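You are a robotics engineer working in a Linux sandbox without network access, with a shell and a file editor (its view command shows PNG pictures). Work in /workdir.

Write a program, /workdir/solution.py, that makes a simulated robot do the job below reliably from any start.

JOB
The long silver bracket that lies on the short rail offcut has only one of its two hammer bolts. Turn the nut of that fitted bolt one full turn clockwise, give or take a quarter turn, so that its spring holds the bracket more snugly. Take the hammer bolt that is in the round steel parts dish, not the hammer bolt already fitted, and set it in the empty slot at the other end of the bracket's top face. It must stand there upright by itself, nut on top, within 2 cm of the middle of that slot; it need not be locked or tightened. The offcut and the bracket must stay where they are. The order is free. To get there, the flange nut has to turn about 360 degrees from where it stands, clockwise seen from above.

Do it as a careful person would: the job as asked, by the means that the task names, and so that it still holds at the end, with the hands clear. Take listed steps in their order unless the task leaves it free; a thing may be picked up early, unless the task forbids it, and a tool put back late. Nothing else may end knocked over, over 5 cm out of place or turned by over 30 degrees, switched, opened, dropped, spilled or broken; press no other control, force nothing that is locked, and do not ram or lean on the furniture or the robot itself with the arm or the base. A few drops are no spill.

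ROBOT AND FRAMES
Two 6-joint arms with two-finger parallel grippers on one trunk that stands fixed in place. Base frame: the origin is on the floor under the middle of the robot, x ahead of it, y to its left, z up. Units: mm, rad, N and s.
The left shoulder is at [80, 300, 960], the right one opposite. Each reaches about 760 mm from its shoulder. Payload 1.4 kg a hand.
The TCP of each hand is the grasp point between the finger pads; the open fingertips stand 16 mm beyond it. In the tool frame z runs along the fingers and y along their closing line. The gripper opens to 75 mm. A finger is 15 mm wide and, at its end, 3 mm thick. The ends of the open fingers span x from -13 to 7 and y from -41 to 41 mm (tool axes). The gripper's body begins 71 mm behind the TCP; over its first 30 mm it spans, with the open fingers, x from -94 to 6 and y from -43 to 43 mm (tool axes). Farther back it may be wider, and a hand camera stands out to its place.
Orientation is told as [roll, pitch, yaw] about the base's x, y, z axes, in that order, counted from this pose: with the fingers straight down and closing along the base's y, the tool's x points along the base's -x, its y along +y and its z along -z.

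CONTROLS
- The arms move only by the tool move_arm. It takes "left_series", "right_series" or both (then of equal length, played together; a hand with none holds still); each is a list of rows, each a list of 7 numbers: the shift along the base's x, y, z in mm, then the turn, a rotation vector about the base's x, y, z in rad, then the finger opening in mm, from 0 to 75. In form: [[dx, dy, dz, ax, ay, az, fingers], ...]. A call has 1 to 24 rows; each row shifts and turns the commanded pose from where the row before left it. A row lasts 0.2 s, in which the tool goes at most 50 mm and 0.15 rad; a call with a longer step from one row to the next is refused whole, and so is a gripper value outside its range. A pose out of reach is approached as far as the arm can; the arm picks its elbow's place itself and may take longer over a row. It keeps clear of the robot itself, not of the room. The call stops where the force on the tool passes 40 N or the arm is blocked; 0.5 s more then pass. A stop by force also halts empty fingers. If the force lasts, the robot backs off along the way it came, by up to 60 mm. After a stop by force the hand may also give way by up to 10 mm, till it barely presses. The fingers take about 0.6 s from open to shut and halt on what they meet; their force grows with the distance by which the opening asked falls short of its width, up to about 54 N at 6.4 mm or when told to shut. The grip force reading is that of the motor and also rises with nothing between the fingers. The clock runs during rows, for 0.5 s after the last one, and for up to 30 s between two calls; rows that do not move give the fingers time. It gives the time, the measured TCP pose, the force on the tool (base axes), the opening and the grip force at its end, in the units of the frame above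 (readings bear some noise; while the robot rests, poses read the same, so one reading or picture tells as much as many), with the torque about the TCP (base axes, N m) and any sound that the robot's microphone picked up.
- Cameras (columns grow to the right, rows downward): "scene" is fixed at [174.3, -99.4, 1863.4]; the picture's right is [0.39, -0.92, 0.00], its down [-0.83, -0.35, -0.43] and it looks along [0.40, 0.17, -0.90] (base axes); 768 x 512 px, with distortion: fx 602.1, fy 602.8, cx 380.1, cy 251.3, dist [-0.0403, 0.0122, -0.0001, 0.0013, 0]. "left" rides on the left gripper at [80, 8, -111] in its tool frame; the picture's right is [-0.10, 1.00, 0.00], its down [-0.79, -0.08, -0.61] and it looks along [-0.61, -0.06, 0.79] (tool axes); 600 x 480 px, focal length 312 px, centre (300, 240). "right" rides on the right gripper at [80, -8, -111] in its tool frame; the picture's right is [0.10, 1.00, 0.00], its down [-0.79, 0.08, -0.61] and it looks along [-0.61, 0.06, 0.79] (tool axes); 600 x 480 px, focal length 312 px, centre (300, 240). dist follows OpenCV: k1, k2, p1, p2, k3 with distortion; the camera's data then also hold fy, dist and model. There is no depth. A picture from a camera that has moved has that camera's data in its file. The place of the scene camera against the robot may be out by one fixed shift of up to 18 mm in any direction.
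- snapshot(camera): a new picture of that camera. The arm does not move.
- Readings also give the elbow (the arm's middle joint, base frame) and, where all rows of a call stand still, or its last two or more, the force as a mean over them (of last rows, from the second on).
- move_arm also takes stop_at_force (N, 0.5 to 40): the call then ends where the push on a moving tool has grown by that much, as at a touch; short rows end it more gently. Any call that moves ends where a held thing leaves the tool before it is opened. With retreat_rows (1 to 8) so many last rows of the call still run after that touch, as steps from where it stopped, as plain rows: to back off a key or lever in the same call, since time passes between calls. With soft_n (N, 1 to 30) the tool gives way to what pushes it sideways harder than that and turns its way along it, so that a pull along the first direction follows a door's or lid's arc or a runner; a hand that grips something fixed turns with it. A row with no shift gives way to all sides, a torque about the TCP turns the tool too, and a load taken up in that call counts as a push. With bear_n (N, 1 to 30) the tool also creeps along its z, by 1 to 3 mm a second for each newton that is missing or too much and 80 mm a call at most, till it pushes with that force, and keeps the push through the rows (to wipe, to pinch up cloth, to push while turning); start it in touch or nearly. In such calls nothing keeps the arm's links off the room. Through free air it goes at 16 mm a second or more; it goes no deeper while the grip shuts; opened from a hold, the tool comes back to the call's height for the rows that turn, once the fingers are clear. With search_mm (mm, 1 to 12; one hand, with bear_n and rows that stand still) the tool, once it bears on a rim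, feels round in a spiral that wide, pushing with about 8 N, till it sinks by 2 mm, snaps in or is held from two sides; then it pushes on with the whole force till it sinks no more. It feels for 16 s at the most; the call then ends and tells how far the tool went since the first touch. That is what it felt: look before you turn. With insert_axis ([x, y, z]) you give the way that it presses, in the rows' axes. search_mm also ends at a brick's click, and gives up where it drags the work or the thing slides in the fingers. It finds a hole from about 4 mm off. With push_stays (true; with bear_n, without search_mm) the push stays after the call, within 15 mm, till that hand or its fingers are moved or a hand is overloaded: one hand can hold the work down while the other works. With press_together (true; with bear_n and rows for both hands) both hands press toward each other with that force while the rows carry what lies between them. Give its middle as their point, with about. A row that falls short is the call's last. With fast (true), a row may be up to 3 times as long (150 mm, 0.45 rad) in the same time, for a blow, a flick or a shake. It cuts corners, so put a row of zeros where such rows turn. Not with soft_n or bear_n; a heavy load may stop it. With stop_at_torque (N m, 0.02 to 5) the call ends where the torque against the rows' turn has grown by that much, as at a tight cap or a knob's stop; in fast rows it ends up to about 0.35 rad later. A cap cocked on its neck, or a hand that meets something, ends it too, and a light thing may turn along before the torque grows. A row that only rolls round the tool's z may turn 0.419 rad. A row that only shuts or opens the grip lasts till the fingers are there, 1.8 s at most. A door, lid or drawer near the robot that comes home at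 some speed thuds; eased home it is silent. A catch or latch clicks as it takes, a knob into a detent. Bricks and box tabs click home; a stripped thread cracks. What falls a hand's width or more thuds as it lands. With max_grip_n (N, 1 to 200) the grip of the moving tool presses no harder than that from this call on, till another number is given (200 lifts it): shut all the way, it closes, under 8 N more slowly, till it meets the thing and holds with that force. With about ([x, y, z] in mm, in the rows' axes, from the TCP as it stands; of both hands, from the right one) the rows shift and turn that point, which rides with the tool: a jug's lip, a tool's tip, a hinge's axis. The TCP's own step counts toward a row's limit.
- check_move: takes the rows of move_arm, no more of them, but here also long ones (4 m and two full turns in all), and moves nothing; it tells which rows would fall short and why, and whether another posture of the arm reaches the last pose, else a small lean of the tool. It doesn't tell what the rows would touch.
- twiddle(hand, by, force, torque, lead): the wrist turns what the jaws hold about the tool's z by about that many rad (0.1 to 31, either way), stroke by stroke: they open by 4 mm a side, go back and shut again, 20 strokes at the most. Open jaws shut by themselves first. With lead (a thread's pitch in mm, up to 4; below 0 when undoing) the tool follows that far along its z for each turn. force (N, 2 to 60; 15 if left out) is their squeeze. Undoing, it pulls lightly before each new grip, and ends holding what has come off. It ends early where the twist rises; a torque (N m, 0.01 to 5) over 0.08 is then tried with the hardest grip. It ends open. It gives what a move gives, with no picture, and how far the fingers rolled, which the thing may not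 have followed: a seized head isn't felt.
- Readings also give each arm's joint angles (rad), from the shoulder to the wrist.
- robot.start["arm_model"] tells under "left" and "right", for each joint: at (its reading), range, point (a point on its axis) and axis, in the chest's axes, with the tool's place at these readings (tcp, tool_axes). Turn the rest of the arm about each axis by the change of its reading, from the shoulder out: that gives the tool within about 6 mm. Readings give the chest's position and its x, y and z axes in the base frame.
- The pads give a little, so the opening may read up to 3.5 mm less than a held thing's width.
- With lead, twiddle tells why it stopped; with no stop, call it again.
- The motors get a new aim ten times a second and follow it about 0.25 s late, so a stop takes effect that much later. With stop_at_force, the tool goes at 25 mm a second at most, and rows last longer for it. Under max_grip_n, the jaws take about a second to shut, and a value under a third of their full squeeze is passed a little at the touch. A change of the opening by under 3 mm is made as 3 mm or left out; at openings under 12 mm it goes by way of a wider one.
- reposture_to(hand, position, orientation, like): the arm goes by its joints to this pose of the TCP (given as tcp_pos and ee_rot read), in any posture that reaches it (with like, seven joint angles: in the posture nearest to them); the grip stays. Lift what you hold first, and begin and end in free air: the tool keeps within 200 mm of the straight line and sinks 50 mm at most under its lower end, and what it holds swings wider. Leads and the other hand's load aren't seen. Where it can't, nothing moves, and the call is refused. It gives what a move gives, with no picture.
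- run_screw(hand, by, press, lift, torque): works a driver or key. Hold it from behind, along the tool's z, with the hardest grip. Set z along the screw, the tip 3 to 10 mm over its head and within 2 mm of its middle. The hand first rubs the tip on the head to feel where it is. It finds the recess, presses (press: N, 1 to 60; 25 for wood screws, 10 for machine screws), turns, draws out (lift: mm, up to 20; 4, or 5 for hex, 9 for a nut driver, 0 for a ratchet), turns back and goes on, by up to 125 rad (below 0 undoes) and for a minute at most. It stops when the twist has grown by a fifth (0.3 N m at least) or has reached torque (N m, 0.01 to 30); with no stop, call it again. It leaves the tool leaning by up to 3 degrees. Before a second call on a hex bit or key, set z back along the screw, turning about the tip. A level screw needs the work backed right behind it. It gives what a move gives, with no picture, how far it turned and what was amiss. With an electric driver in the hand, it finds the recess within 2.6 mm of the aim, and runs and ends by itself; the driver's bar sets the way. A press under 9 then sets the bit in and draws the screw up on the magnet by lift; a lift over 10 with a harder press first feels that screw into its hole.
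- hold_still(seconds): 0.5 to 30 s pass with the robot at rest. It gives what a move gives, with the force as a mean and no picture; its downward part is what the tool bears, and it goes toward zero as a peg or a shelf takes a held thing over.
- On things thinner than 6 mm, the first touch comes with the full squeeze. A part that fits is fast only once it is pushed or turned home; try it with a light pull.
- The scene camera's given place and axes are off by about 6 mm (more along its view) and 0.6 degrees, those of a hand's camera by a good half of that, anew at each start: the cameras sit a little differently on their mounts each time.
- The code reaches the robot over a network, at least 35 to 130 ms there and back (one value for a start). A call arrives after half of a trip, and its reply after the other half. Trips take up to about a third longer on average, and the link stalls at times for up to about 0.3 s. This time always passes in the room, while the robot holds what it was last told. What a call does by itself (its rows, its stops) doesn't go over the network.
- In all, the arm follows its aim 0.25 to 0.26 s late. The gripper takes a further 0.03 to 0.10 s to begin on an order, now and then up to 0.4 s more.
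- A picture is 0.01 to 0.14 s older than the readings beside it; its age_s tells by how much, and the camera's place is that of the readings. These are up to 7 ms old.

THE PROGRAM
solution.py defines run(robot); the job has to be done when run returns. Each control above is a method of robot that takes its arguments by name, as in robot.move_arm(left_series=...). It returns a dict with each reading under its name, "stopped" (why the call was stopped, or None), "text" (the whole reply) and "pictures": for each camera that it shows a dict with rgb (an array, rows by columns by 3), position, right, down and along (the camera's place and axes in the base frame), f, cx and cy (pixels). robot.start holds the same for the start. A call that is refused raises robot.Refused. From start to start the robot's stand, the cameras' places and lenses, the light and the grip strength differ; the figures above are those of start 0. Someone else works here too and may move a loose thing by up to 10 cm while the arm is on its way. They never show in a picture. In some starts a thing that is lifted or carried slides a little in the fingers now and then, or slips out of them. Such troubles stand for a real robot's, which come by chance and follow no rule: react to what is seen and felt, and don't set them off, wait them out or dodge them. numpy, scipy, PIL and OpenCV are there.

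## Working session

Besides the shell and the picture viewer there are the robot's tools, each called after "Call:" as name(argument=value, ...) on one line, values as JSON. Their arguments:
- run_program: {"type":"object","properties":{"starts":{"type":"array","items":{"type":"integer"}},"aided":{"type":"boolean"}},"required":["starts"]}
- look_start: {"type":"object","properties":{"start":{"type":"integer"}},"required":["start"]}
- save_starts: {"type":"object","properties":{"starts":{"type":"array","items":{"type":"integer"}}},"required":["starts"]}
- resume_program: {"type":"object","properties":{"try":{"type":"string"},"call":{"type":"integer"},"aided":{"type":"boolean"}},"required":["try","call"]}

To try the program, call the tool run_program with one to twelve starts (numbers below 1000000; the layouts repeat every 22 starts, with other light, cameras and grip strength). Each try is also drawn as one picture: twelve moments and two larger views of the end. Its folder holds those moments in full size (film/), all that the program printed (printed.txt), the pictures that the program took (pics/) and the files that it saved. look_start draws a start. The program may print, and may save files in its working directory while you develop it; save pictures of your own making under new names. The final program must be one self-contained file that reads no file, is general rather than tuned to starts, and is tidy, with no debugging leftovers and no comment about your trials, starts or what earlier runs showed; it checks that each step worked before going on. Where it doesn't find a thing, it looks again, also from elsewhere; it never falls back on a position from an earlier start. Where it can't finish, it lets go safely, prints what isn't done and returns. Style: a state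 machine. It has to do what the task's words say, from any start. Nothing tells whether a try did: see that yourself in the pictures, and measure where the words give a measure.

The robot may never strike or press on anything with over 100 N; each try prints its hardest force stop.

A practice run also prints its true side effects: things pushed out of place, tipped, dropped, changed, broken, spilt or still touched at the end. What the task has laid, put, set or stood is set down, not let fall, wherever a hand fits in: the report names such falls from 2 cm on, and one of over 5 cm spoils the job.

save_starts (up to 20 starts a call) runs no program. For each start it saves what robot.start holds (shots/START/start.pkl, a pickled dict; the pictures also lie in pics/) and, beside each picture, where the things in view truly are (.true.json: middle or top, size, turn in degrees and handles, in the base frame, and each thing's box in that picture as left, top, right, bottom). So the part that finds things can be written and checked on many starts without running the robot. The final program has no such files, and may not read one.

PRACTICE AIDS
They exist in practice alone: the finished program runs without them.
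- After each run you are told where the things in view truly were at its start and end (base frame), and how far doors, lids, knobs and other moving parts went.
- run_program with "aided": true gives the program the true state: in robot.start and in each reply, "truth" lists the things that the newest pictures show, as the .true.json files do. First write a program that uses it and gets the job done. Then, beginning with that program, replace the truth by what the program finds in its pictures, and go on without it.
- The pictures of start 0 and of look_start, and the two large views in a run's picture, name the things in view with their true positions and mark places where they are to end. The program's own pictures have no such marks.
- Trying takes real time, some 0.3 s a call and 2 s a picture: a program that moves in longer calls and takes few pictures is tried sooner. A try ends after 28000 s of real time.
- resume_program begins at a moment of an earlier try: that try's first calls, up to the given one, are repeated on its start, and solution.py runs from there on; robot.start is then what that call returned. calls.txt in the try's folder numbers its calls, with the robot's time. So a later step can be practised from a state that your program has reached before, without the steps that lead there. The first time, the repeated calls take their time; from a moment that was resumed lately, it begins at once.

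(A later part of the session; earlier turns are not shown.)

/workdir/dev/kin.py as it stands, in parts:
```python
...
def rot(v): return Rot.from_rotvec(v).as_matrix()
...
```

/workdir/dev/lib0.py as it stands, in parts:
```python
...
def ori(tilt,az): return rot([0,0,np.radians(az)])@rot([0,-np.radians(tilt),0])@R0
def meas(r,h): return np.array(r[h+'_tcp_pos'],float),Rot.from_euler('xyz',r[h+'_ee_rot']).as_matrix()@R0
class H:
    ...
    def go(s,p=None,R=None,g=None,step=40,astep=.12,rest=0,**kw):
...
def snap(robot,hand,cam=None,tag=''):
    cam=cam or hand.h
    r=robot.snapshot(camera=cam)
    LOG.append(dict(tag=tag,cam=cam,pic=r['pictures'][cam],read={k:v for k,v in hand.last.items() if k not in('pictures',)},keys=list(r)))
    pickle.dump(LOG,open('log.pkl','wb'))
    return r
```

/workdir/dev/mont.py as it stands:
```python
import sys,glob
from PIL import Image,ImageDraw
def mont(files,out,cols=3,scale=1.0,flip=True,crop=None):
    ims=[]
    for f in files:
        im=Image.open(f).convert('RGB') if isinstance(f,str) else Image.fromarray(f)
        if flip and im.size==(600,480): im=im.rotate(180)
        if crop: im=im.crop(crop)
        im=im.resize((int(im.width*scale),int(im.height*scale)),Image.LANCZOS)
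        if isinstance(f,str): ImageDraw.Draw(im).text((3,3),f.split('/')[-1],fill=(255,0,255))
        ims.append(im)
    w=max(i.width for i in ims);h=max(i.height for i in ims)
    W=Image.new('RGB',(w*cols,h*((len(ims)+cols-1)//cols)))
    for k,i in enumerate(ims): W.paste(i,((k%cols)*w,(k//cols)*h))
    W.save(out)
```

View /workdir/v/a.png

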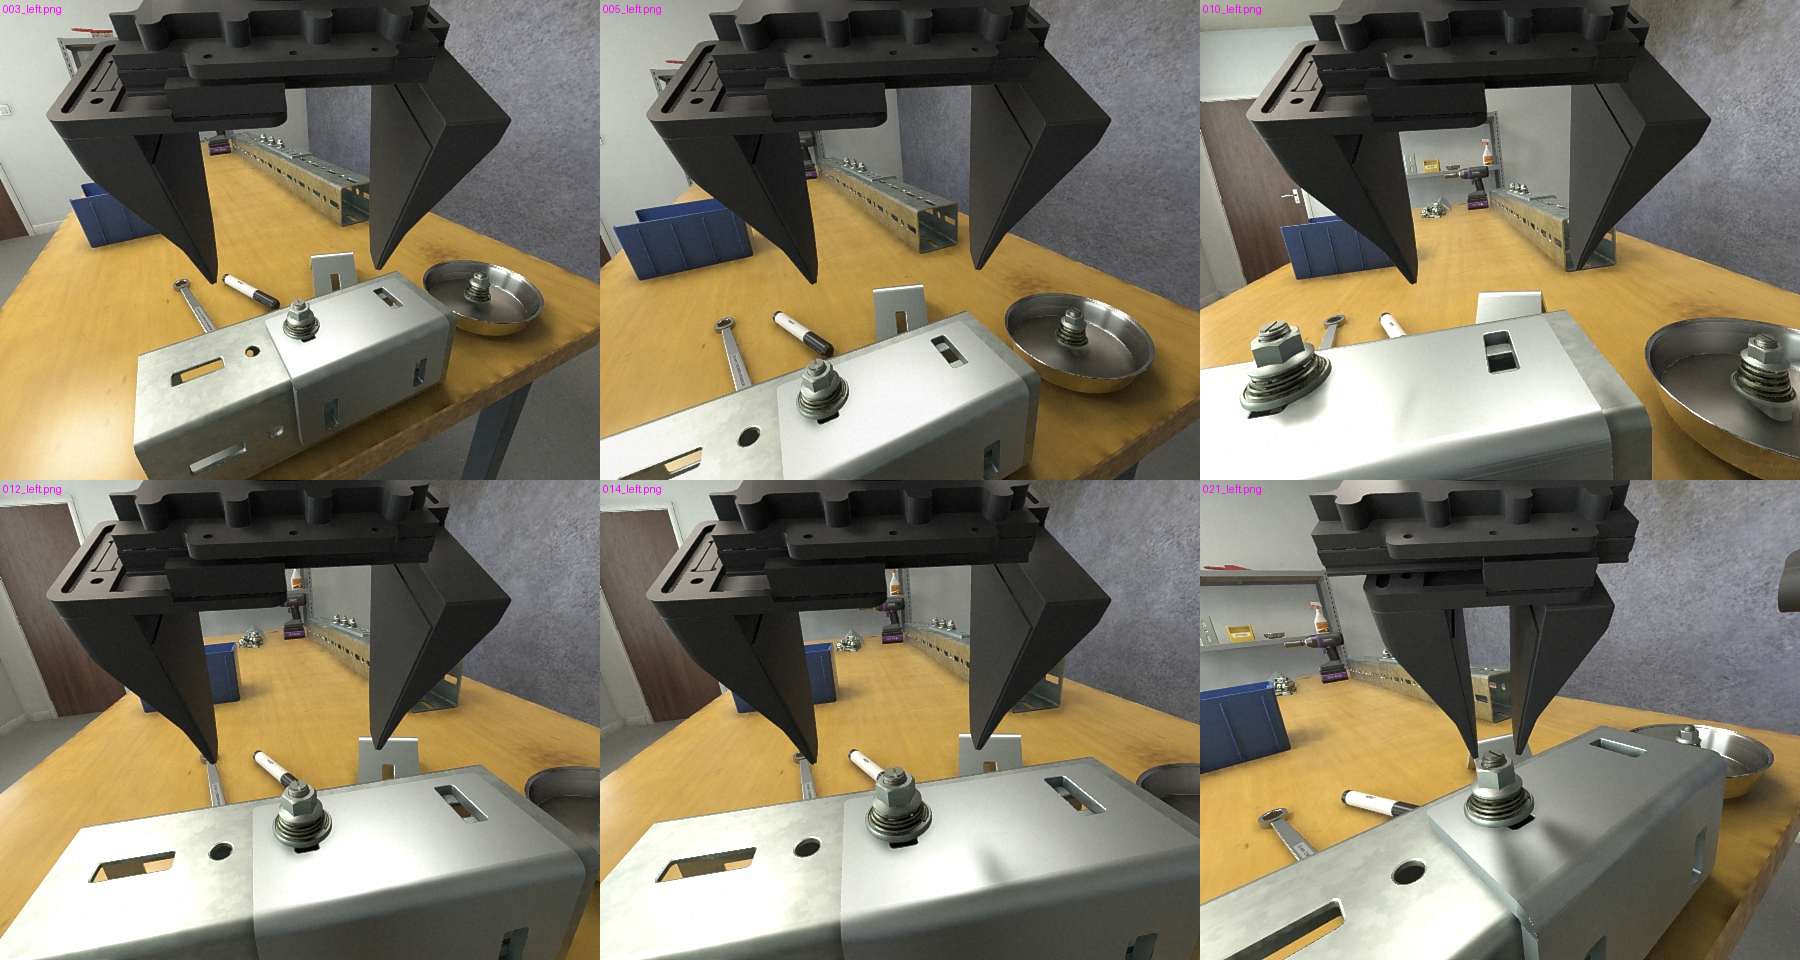

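View /workdir/v/b.png

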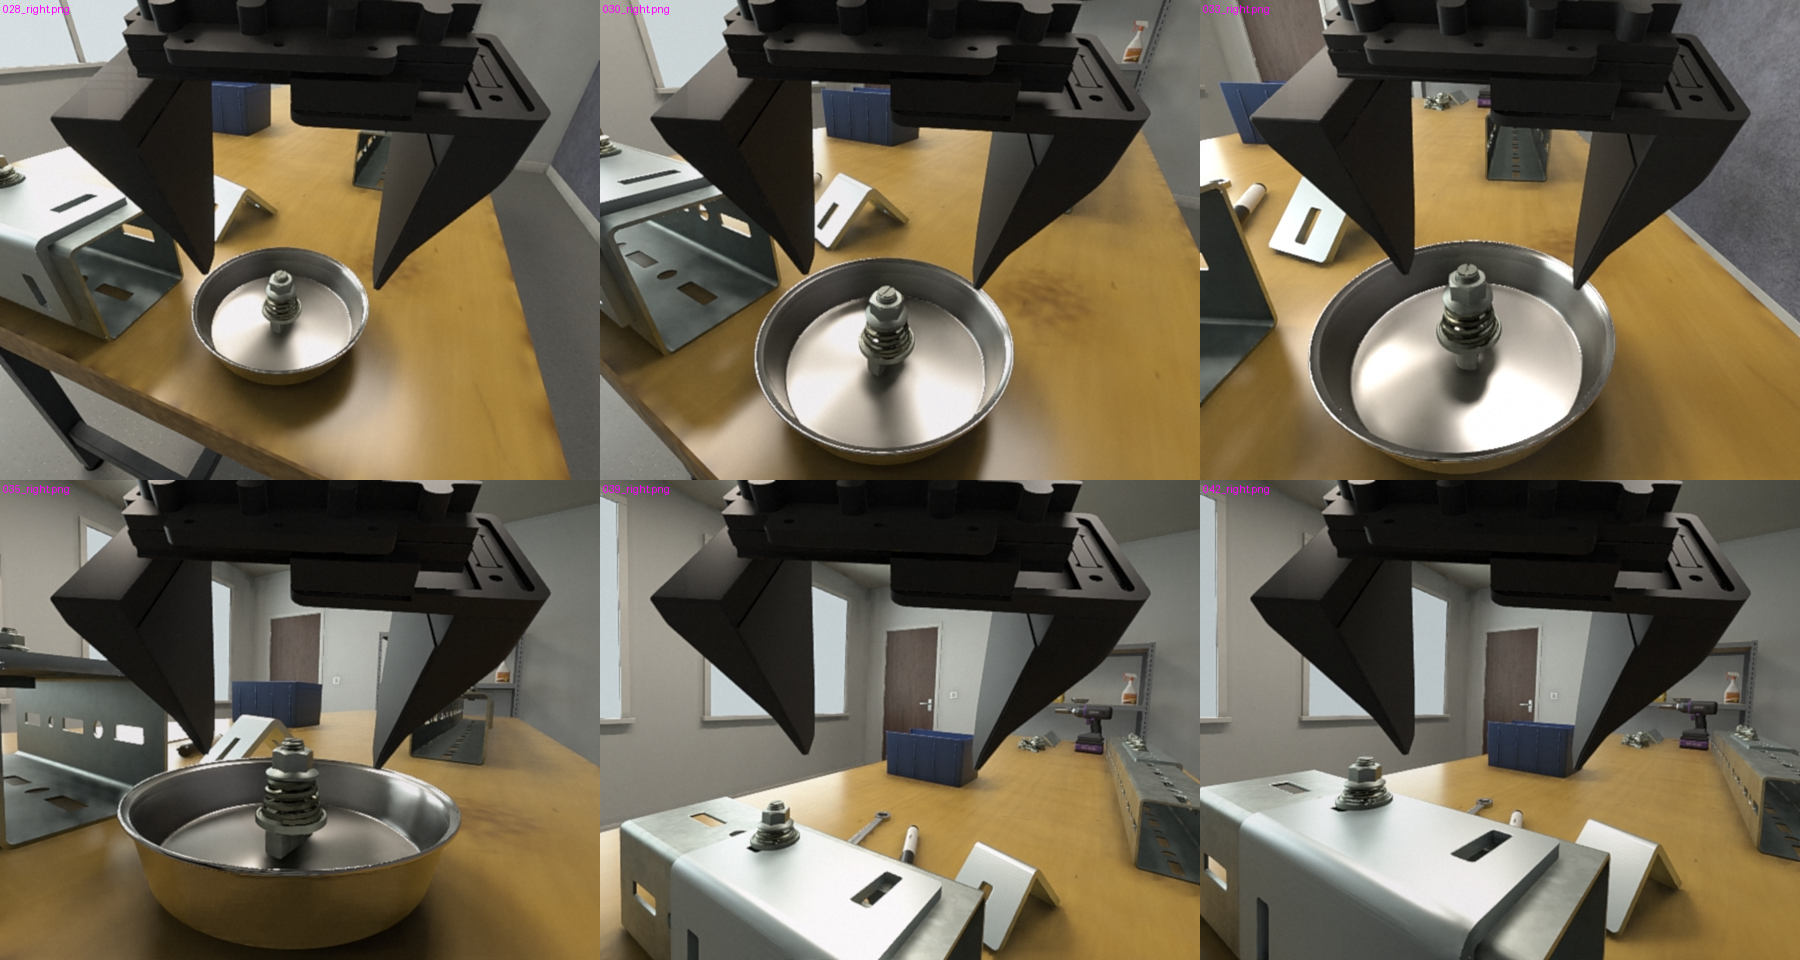

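```bash
cd /workdir; python3 -c "
from PIL import Image
P='runs/005_start2/pics/'
it=[('033_right',(268,315)),('035_right',(291,320)),('030_right',(287,330)),('014_left',(298,325)),('021_left',(298,312)),('010_left',(295,352)),('042_right',(280,366)),('042_right',(165,305))]
W=Image.new('RGB',(1680,840))
for i,(f,c) in enumerate(it):
    im=Image.open(P+f+'.png').rotate(180);r=70 if i<3 else 52
    W.paste(im.crop((c[0]-r,c[1]-r,c[0]+r,c[1]+r)).resize((420,420),Image.BICUBIC),((i%4)*420,(i//4)*420))
W.save('v/z.png')
import pickle
L=pickle.load(open('runs/005_start2/log.pkl','rb'))
print({k:v for k,v in L[0]['pic'].items() if k!='rgb'}); print(L[0]['read'].keys())
"
```

```text
{'position': array([ 316.2,  235.7, 1169.6]), 'right': array([0.3346, 0.9413, 0.0439]), 'down': array([ 0.417 , -0.1897,  0.8889]), 'along': array([ 0.8451, -0.2791, -0.456 ]), 'f': 312.5, 'cx': 300.0, 'cy': 240.0, 'age_s': 0.114}
dict_keys(['stopped', 'text', 'clock', 'left_tcp_pos', 'left_ee_rot', 'left_ft_force', 'left_moment', 'left_opening', 'left_gripper_force', 'left_joint angles', 'left_elbow', 'right_tcp_pos', 'right_ee_rot', 'right_ft_force', 'right_moment', 'right_opening', 'right_gripper_force', 'right_joint angles', 'right_elbow', "left joints allow a turn about the tool's z of", 'chest position', 'chest axes', 'truth'])
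```

View /workdir/v/z.png

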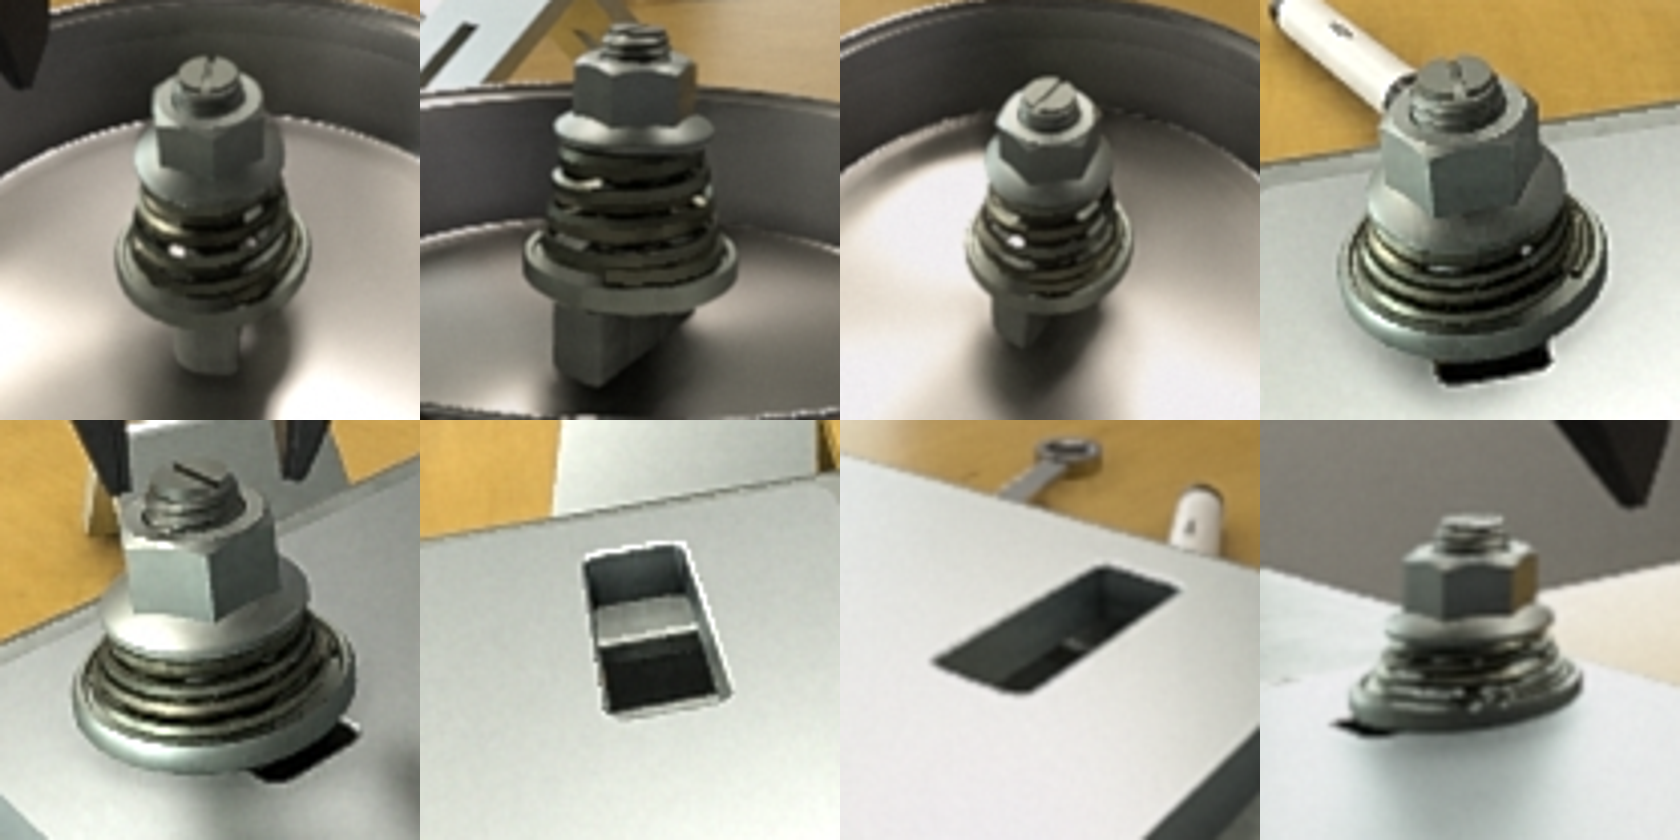

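```bash
cd /workdir; python3 -c "
import pickle
for s in range(0,40):
    d=pickle.load(open(f'shots/{s}/start.pkl','rb'))
    print({c:(p['f'],p['cx'],p['cy'],p['rgb'].shape[:2],'dist' in p) for c,p in d['pictures'].items() if c!='scene'})
" | sort | uniq -c
cat > dev/ba0.py <<'E'
import sys;sys.path.insert(0,'dev')
import numpy as np,pickle,cv2
from kin import rot,Rot,least_squares
from mont import mont
L=pickle.load(open('runs/005_start2/log.pkl','rb'))
O=np.array([535,162,0.])
P=dict(stud=(0,0,988),slot=(-3,-100,958),hole=(0,50,950),rs=(0,100,950),dish=(25,-282,916),fl=(50,150,948),bc=(26,-130,958))
obs={0:dict(stud=(298,301),slot=(388,297),hole=(252,351),rs=(198,370),dish=(481,273),fl=(139,356)),
1:dict(stud=(217,363),slot=(349,350),hole=(149,436),dish=(472,311)),
3:dict(stud=(73,325),slot=(301,352),dish=(563,336),bc=(363,312)),
4:dict(stud=(297,305),slot=(460,323),hole=(220,371),rs=(131,386)),
5:dict(stud=(294,292),slot=(475,313),hole=(206,366),rs=(106,384)),
8:dict(stud=(294,275),slot=(418,265),hole=(208,392),dish=(487,248)),
15:dict(stud=(177,322),slot=(276,408),rs=(107,339),bc=(341,400)),
16:dict(stud=(165,278),slot=(281,366),rs=(90,307),bc=(360,357))}
def cam(p): return np.array(p['position'],float),np.array([p['right'],p['down'],p['along']]).T
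def proj(c,R,X):
    q=(np.atleast_2d(X)-c)@R;return q[:,:2]/q[:,2:]*312.5+[299.5,239.5]
out={}
for i,o in obs.items():
    c,R=cam(L[i]['pic']);X=np.array([P[k] for k in o])+O;uv=np.array([599,479])-np.array(list(o.values()))
    f=lambda x:np.r_[(proj(c+x[:3],rot(x[3:])@R,X)-uv).ravel(),x[:3]/20,x[3:]/.2]
    r=least_squares(f,np.zeros(6));x=r.x
    out[i]=(c+x[:3],rot(x[3:])@R)
    tcp=np.array(L[i]['read'][L[i]['cam']+'_tcp_pos'])
    print(i,x[:3].round(1),np.degrees(x[3:]).round(1),'tcp err',(c+x[:3]+rot(x[3:])@(tcp-c)-tcp).round(1),np.abs(r.fun[:-6]).max().round(1))
pickle.dump(out,open('v/cams0.pkl','wb'))
ims=[]
for i in (0,1,3,4,5,16):
    c,R=out[i];xs,ys=np.meshgrid(np.arange(70,-70,-.35),np.arange(170,-170,-.35),indexing='ij')
    X=np.stack([xs,ys,np.full_like(xs,958)],-1).reshape(-1,3)+O
    uv=proj(c,R,X).reshape(*xs.shape,2).astype(np.float32)
    im=cv2.remap(L[i]['pic']['rgb'],uv[...,0],uv[...,1],cv2.INTER_CUBIC)
    g=lambda x,y:(int((170-y)/.35),int((70-x)/.35))
    cv2.rectangle(im,g(26,30),g(-58,-130),(255,0,0));cv2.rectangle(im,g(17,-93),g(-23,-107),(0,255,0))
    ims.append(im)
mont(ims,'v/a.png',2,.8)
E
python3 dev/ba0.py
```

```text
     40 {'right': (312.5, 300.0, 240.0, (480, 600), False), 'left': (312.5, 300.0, 240.0, (480, 600), False)}
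0 [-9.7  7.2 -9.9] [ 1.4 -3.5 -4. ] tcp err [-8.7  0.7 -3.9] 1.0
1 [-0.2 11.  -1.4] [ 0.8 -1.1 -4.5] tcp err [-2.6  2.5  0.2] 0.5
3 [146.9   7.9  84.8] [-7.8 61.3  9.9] tcp err [ 48.5  11.4 -14.1] 6.2
4 [1.3 5.1 1.3] [ 1.5  0.8 -3.9] tcp err [-0.3 -1.9 -0.6] 0.7
5 [5.4 4.5 6.7] [ 1.8  3.  -4.1] tcp err [ 1.6 -2.7 -0.1] 0.4
8 [ 3.7  6.7 -1.1] [ 1.2 -1.  -3.8] tcp err [-0.3  0.6 -0.8] 3.2
15 [-3.2 -1.   4.5] [ 0.2  2.3 -2.8] tcp err [-0.  -6.6  0.1] 1.2
16 [ 2.7 -0.3  6.7] [ 0.4  4.  -2.4] tcp err [ 5.  -5.  -0.8] 1.6
```

View /workdir/v/a.png

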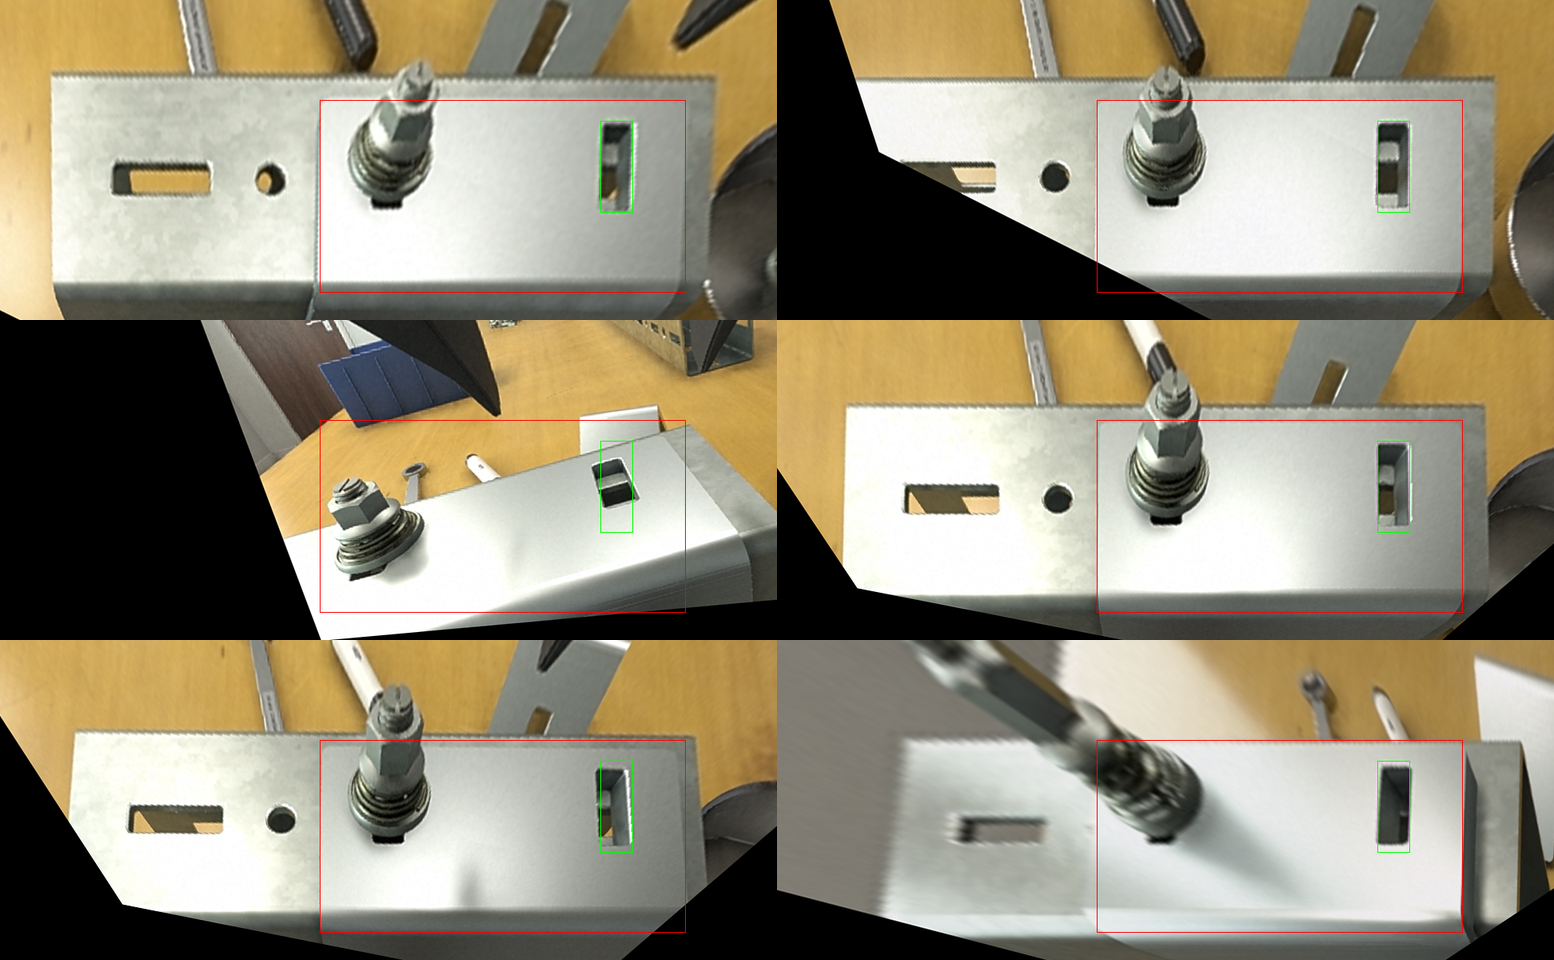

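```bash
cd /workdir; cat > dev/e2.py <<'E'
def run(robot):
    L=H(robot,'left');R=H(robot,'right')
    L.go(L.p+[20,0,100],ori(25,0))
    R.go(R.p+[-50,0,100],ori(25,0))
    R.go([380,-60,1020],ori(45,0))
    L.go([360,40,1050],ori(45,-80))
    snap(robot,L);snap(robot,R)
    R.go(g=18,rest=2);snap(robot,L);snap(robot,R)
    R.go(g=45,rest=2);snap(robot,R)
    R.go(g=0,rest=3);snap(robot,L);snap(robot,R)
    L.go([330,280,1050],ori(30,0))
    R.go([500,40,1030],ori(55,0),g=18)
    R.go([530,62,1010],ori(58,0))
    def hold(n):
        for i in range(n):
            r=robot.hold_still(seconds=0.5);P,Q=meas(r,'right');R.last=r
            print('   ',r['clock'],(P-R.p).round(1),np.degrees(Rot.from_matrix(Q@R.R.T).as_rotvec()).round(1),r['right_ft_force'])
    hold(14);snap(robot,R)
    for d in ([0,2,0],[0,-2,0],[2,0,0],[-2,0,0],[0,0,-3],[0,0,-10],[0,0,13]):
        R.go(R.p+d);hold(6);snap(robot,R)
E
cat dev/lib0.py dev/e2.py > solution.py
```

```text
(no output)
```

Call:
run_program(starts=[2])

```text
start 2: the program ran to its end; ended at 86 s after 88 calls; force stops 0; side effects: none; picture: runs/006_start2/film.png
truly, at the start (base frame, mm): flange nut middle [535.0, 162.0, 976.0], turned to 0.0 degrees (shut 0.0, open 1438.0); hammer bolt middle [560.0, -120.0, 890.0], turned 180.0 degrees; long bracket middle [519.0, 112.0, 916.0], turned 90.0 degrees; sprung washer middle [560.0, -120.0, 878.0], slid to -0.0 (shut 0.0, open 18.0); flange nut middle [560.0, -120.0, 904.0], turned to 0.0 degrees (shut 0.0, open 1438.0); steel parts dish middle [560.0, -120.0, 871.0], turned 180.0 degrees; rail offcut middle [535.0, 162.0, 900.0], turned 90.0 degrees; hammer bolt middle [535.0, 162.0, 962.0], turned -180.0 degrees; sprung washer middle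 [535.0, 162.0, 961.0], slid to 11.0 (shut 0.0, open 18.0); ring spanner middle [747.0, 254.0, 854.0], turned -168.0 degrees
truly, at the end (base frame, mm): flange nut middle [535.0, 162.0, 976.0], turned to 0.0 degrees (shut 0.0, open 1438.0); hammer bolt middle [560.0, -120.0, 890.0], turned 180.0 degrees; long bracket middle [519.0, 112.0, 916.0], turned 90.0 degrees; sprung washer middle [535.0, 162.0, 961.0], slid to 11.0 (shut 0.0, open 18.0); hammer bolt middle [535.0, 162.0, 962.0], turned -180.0 degrees; rail offcut middle [535.0, 162.0, 900.0], turned 90.0 degrees; flange nut middle [560.0, -120.0, 904.0], turned to 0.0 degrees (shut 0.0, open 1438.0); sprung washer middle [560.0, -120.0, 878.0], slid to -0.0 (shut 0.0, open 18.0); short bracket middle [720.0, 30.0, 856.0], turned -110.0 degrees; steel parts dish middle [560.0, -120.0, 871.0], turned 180.0 degrees; marker pen middle [760.0, 170.0, 859.0], turned -155.0 degrees; ring spanner middle [747.0, 254.0, 854.0], turned -168.0 degrees
truly, parts that move: flange nut turns from 0 (shut) to 1438 (open) degrees: 0 at the start, 0 to 0 on the way, 0 at the end; sprung washer slides from 0 (shut) to 18 (open) mm: -0 at the start, -0 to 11 on the way, -0 at the end; flange nut turns from 0 (shut) to 1438 (open) degrees: 0 at the start, 0 to 0 on the way, 0 at the end
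-0.3, 0.3]
right t 49.7 cmd [ 532.   62. 1010.] err [-1.1  0.2  3. ] [ 0.6 -0.1 -0.1] F [-5.7, -6.3, -2.7] M [0.09, -0.01, 0.01] open 18.0 0.0 stop None []
    50.8 [-1.1  0.2  3.1] [ 0.6 -0.1 -0.1] [-4.9, -5.7, -2.5]
    51.8 [-1.1  0.3  3.2] [ 0.6 -0.1 -0.1] [-4.5, -5.3, -1.8]
    52.9 [-1.   0.3  3.2] [ 0.7 -0.1 -0. ] [-5.3, -6.1, -2.1]
    54.0 [-1.   0.3  3.2] [ 0.7 -0.1 -0. ] [-4.7, -5.1, -2.3]
    55.1 [-1.   0.3  3.3] [ 0.7 -0.1 -0. ] [-4.5, -5.6, -1.3]
    56.2 [-1.   0.4  3.3] [ 0.7 -0.1 -0. ] [-5.0, -5.3, -1.2]
right t 57.1 cmd [ 530.   62. 1010.] err [0.3 0.9 3.6] [ 0.7 -0.2  0. ] F [-1.7, -1.5, -0.2] M [0.07, 0.03, 0.03] open 18.0 0.0 stop None []
    58.2 [0.3 0.9 3.5] [ 0.7 -0.2  0. ] [-1.7, -1.8, 0.4]
    59.3 [0.3 0.9 3.5] [ 0.7 -0.2  0. ] [-2.0, -2.3, -0.5]
    60.4 [0.3 0.9 3.5] [ 0.6 -0.2 -0.1] [-0.5, -1.3, 0.3]
    61.5 [0.3 0.9 3.5] [ 0.6 -0.2  0. ] [-1.2, -1.3, -0.1]
    62.5 [0.3 0.9 3.4] [ 0.6 -0.2  0. ] [-1.0, -1.5, 0.1]
    63.6 [0.3 0.9 3.4] [ 0.6 -0.2  0. ] [-1.6, -1.4, 0.2]
right t 64.5 cmd [ 530.   62. 1007.] err [-0.1  0.1  1.8] [ 0.4  0.1 -0. ] F [3.6, 3.3, 1.6] M [0.05, 0.05, 0.04] open 18.0 0.1 stop None []
    65.6 [-0.2  0.1  1.4] [ 0.2  0.1 -0. ] [1.9, 2.6, 1.7]
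    66.7 [-0.2  0.1  1.3] [ 0.2  0.1 -0. ] [2.5, 2.9, 1.8]
    67.8 [-0.2  0.1  1.3] [0.3 0.1 0.1] [2.5, 2.0, 1.4]
    68.9 [-0.1  0.5  0.9] [ 0.2  0.1 -0. ] [2.5, 2.2, 1.2]
    70.0 [-0.2  0.5  0.9] [ 0.2  0.1 -0. ] [2.4, 1.0, 1.8]
    71.1 [-0.2  0.5  0.8] [ 0.2  0.1 -0. ] [1.9, 2.7, 0.5]
right t 72.0 cmd [530.  62. 997.] err [-1.   0.4 -3.5] [-0.2  0.5 -0. ] F [4.3, 5.6, 2.3] M [-0.04, 0.08, 0.04] open 18.0 0.1 stop None []
    73.0 [-1.   0.3 -3.8] [-0.2  0.5  0.2] [3.8, 3.5, 1.3]
    74.1 [-1.   0.3 -3.8] [-0.2  0.5  0.2] [3.2, 3.9, 1.9]
    75.2 [-1.1  0.3 -3.8] [-0.2  0.5  0.1] [2.8, 3.9, 1.7]
    76.3 [-1.1  0.3 -3.8] [-0.2  0.5  0.1] [2.9, 3.6, 1.2]
    77.4 [-1.1  0.3 -3.8] [-0.2  0.5  0.1] [2.8, 2.7, 1.0]
    78.5 [-1.1  0.3 -3.8] [-0.2  0.5  0.1] [2.5, 3.2, 2.2]
right t 79.4 cmd [ 530.   62. 1010.] err [-0.9  0.6 -4.1] [0.1 0.2 0. ] F [-2.7, -4.1, -1.9] M [0.07, -0.05, 0.04] open 18.0 0.0 stop None []
    80.5 [-1.1  0.6 -3.9] [0.1 0.2 0.1] [-2.6, -2.6, -1.7]
    81.6 [-1.1  0.6 -3.8] [0.1 0.2 0. ] [-3.3, -2.8, -1.7]
    82.7 [-1.   0.6 -3.7] [0.1 0.2 0. ] [-3.0, -4.1, -2.2]
    83.8 [-1.   0.7 -3.6] [0.1 0.2 0. ] [-3.1, -3.0, -2.3]
    84.8 [-1.   0.7 -3.6] [0.1 0.2 0. ] [-2.4, -3.9, -2.1]
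    85.9 [-0.8  0.6 -3.4] [0.2 0.2 0.1] [-1.7, -3.7, -1.8]
```

```bash
cd /workdir; sed -n 1,50p runs/006_start2/printed.txt | cut -c1-150; python3 -c "
import sys,pickle;sys.path.insert(0,'dev')
from mont import *
L=pickle.load(open('runs/006_start2/log.pkl','rb'))
mont([L[i]['pic']['rgb'] for i in (0,2,5,1,3,7)],'v/a.png',3)
"
```

```text
left t 1.5 cmd [325.8 299.2 984.9] err [-4.  -0.8 -4.7] [-0.3  1.  -0.1] F [-0.1, -0.3, -3.7] M [-0.01, -0.04, -0.04] open 75.1 0.1 stop None []
right t 2.9 cmd [ 347.3 -300.7  984. ] err [ 2.3 -2.   2.4] [ 0.   0.  -0.1] F [2.3, 1.2, 3.1] M [0.0, 0.05, -0.04] open 75.1 0.0 stop None []
right t 4.9 cmd [ 380.  -60. 1020.] err [-1.8 -4.9 -2.4] [0.2 0.5 0.4] F [-2.2, -5.2, -3.4] M [0.07, 0.01, 0.12] open 75.1 0.1 stop None []
left t 8.0 cmd [ 360.   40. 1050.] err [ 0.3  1.8 -1.9] [ 0.1 -0.2  0.7] F [-5.6, 2.2, -4.3] M [0.01, -0.03, 0.08] open 75.1 0.1 stop None []
right t 9.8 cmd [ 380.  -60. 1020.] err [-0.2 -3.3 -2. ] [-0.   0.1  0.2] F [-0.6, -0.2, -0.6] M [-0.04, 0.01, 0.02] open 18.0 0.1 stop None []
right t 11.4 cmd [ 380.  -60. 1020.] err [-0.2 -3.2 -1.9] [-0.   0.1  0.2] F [-1.4, -1.4, -0.6] M [-0.02, -0.02, 0.0] open 44.9 0.2 stop None []
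right t 13.1 cmd [ 380.  -60. 1020.] err [ 0.  -3.5 -1.9] [-0.   0.1  0.2] F [-1.3, 0.1, -0.2] M [0.02, 0.0, -0.01] open 0.0 37.3 stop None []
left t 16.3 cmd [ 330.  280. 1050.] err [-1.9 -0.9 -1.8] [ 0.2  0.3 -0.4] F [1.1, -1.4, -0.3] M [-0.04, -0.03, -0.03] open 75.1 0.1 stop None []
right t 17.7 cmd [ 500.   40. 1030.] err [-1.4 -3.2  1.9] [ 0.5  0.1 -0.2] F [-6.8, -8.8, -4.9] M [0.13, -0.02, 0.05] open 18.0 0.0 stop None []
right t 18.7 cmd [ 530.   62. 1010.] err [-2.3 -3.4  1.3] [0.3 0.4 0. ] F [-6.5, -8.2, -2.5] M [0.02, 0.05, 0.02] open 18.0 0.0 stop None []
    19.8 [-2.4 -3.3  1.4] [ 0.3  0.3 -0.1] [-3.8, -6.1, -2.3]
    20.8 [-2.3 -3.3  1.4] [ 0.3  0.3 -0.1] [-5.2, -5.2, -1.2]
    21.9 [-2.3 -3.2  1.5] [ 0.3  0.3 -0.1] [-4.7, -4.5, -1.9]
    23.0 [-2.1 -2.4  1.3] [0.3 0.3 0. ] [-5.2, -6.4, -2.1]
    24.1 [-2.1 -2.4  1.4] [0.3 0.3 0. ] [-4.6, -5.0, -1.3]
    25.2 [-2.  -2.4  1.4] [ 0.3  0.3 -0. ] [-5.2, -5.0, -2.4]
    26.3 [-2.  -2.3  1.5] [ 0.4  0.3 -0. ] [-3.9, -5.2, -2.2]
    27.4 [-2.  -2.3  1.5] [ 0.4  0.3 -0. ] [-5.0, -5.5, -2.3]
    28.5 [-1.9 -2.3  1.5] [ 0.4  0.3 -0. ] [-3.8, -5.6, -2.1]
    29.6 [-1.9 -2.3  1.6] [ 0.4  0.2 -0. ] [-3.9, -5.5, -1.6]
    30.6 [-1.9 -2.2  1.6] [ 0.4  0.2 -0. ] [-3.9, -5.4, -2.5]
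    31.7 [-1.9 -2.2  1.6] [ 0.4  0.2 -0. ] [-4.8, -5.1, -2.3]
    32.8 [-1.8 -2.2  1.7] [ 0.4  0.2 -0. ] [-3.9, -3.9, -1.7]
    33.9 [-1.8 -2.2  1.7] [ 0.4  0.2 -0. ] [-3.8, -4.5, -1.2]
right t 34.8 cmd [ 530.   64. 1010.] err [ 0.2 -1.5  3.2] [ 0.7 -0.1  0. ] F [-5.5, -6.9, -3.2] M [0.05, -0.02, 0.01] open 18.0 0.0 stop None []
    35.9 [ 0.2 -1.5  3.3] [ 0.7 -0.1  0. ] [-4.8, -5.5, -2.1]
    37.0 [ 0.2 -1.5  3.3] [ 0.7 -0.1  0. ] [-4.3, -5.7, -2.4]
    38.1 [ 0.3 -1.5  3.3] [ 0.7 -0.1  0. ] [-4.5, -5.5, -2.3]
    39.1 [ 0.3 -1.4  3.4] [ 0.7 -0.1  0. ] [-4.0, -5.5, -1.8]
    40.2 [ 0.3 -1.4  3.4] [ 0.7 -0.1  0. ] [-4.1, -5.3, -1.8]
    41.3 [ 0.3 -1.4  3.4] [ 0.7 -0.1  0. ] [-4.8, -5.8, -2.5]
right t 42.2 cmd [ 530.   62. 1010.] err [0.6 0.2 3.6] [ 0.7 -0.1  0. ] F [-0.4, -1.5, 0.6] M [0.03, -0.02, 0.01] open 18.0 0.0 stop None []
    43.3 [0.6 0.1 3.5] [ 0.7 -0.1  0. ] [0.3, 0.8, 1.0]
    44.4 [0.6 0.1 3.5] [ 0.7 -0.1  0. ] [-1.3, -0.2, 0.7]
    45.5 [0.6 0.1 3.4] [ 0.7 -0.1  0. ] [-0.5, -0.4, -0.4]
    46.6 [0.6 0.1 3.4] [ 0.7 -0.1  0. ] [0.2, 1.0, 0.1]
    47.7 [0.6 0.1 3.3] [ 0.7 -0.1  0. ] [-0.9, -0.7, 0.3]
    48.8 [0.6 0.1 3.3] [ 0.7 -0.1  0. ] [0.1, -0.3, 0.3]
right t 49.7 cmd [ 532.   62. 1010.] err [-1.1  0.2  3. ] [ 0.6 -0.1 -0.1] F [-5.7, -6.3, -2.7] M [0.09, -0.01, 0.01] open 18.0 0.0 stop None []
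    50.8 [-1.1  0.2  3.1] [ 0.6 -0.1 -0.1] [-4.9, -5.7, -2.5]
    51.8 [-1.1  0.3  3.2] [ 0.6 -0.1 -0.1] [-4.5, -5.3, -1.8]
    52.9 [-1.   0.3  3.2] [ 0.7 -0.1 -0. ] [-5.3, -6.1, -2.1]
    54.0 [-1.   0.3  3.2] [ 0.7 -0.1 -0. ] [-4.7, -5.1, -2.3]
    55.1 [-1.   0.3  3.3] [ 0.7 -0.1 -0. ] [-4.5, -5.6, -1.3]
    56.2 [-1.   0.4  3.3] [ 0.7 -0.1 -0. ] [-5.0, -5.3, -1.2]
right t 57.1 cmd [ 530.   62. 1010.] err [0.3 0.9 3.6] [ 0.7 -0.2  0. ] F [-1.7, -1.5, -0.2] M [0.07, 0.03, 0.03] open 18.0 0.0 stop None []
    58.2 [0.3 0.9 3.5] [ 0.7 -0.2  0. ] [-1.7, -1.8, 0.4]
    59.3 [0.3 0.9 3.5] [ 0.7 -0.2  0. ] [-2.0, -2.3, -0.5]
    60.4 [0.3 0.9 3.5] [ 0.6 -0.2 -0.1] [-0.5, -1.3, 0.3]
    61.5 [0.3 0.9 3.5] [ 0.6 -0.2  0. ] [-1.2, -1.3, -0.1]
```

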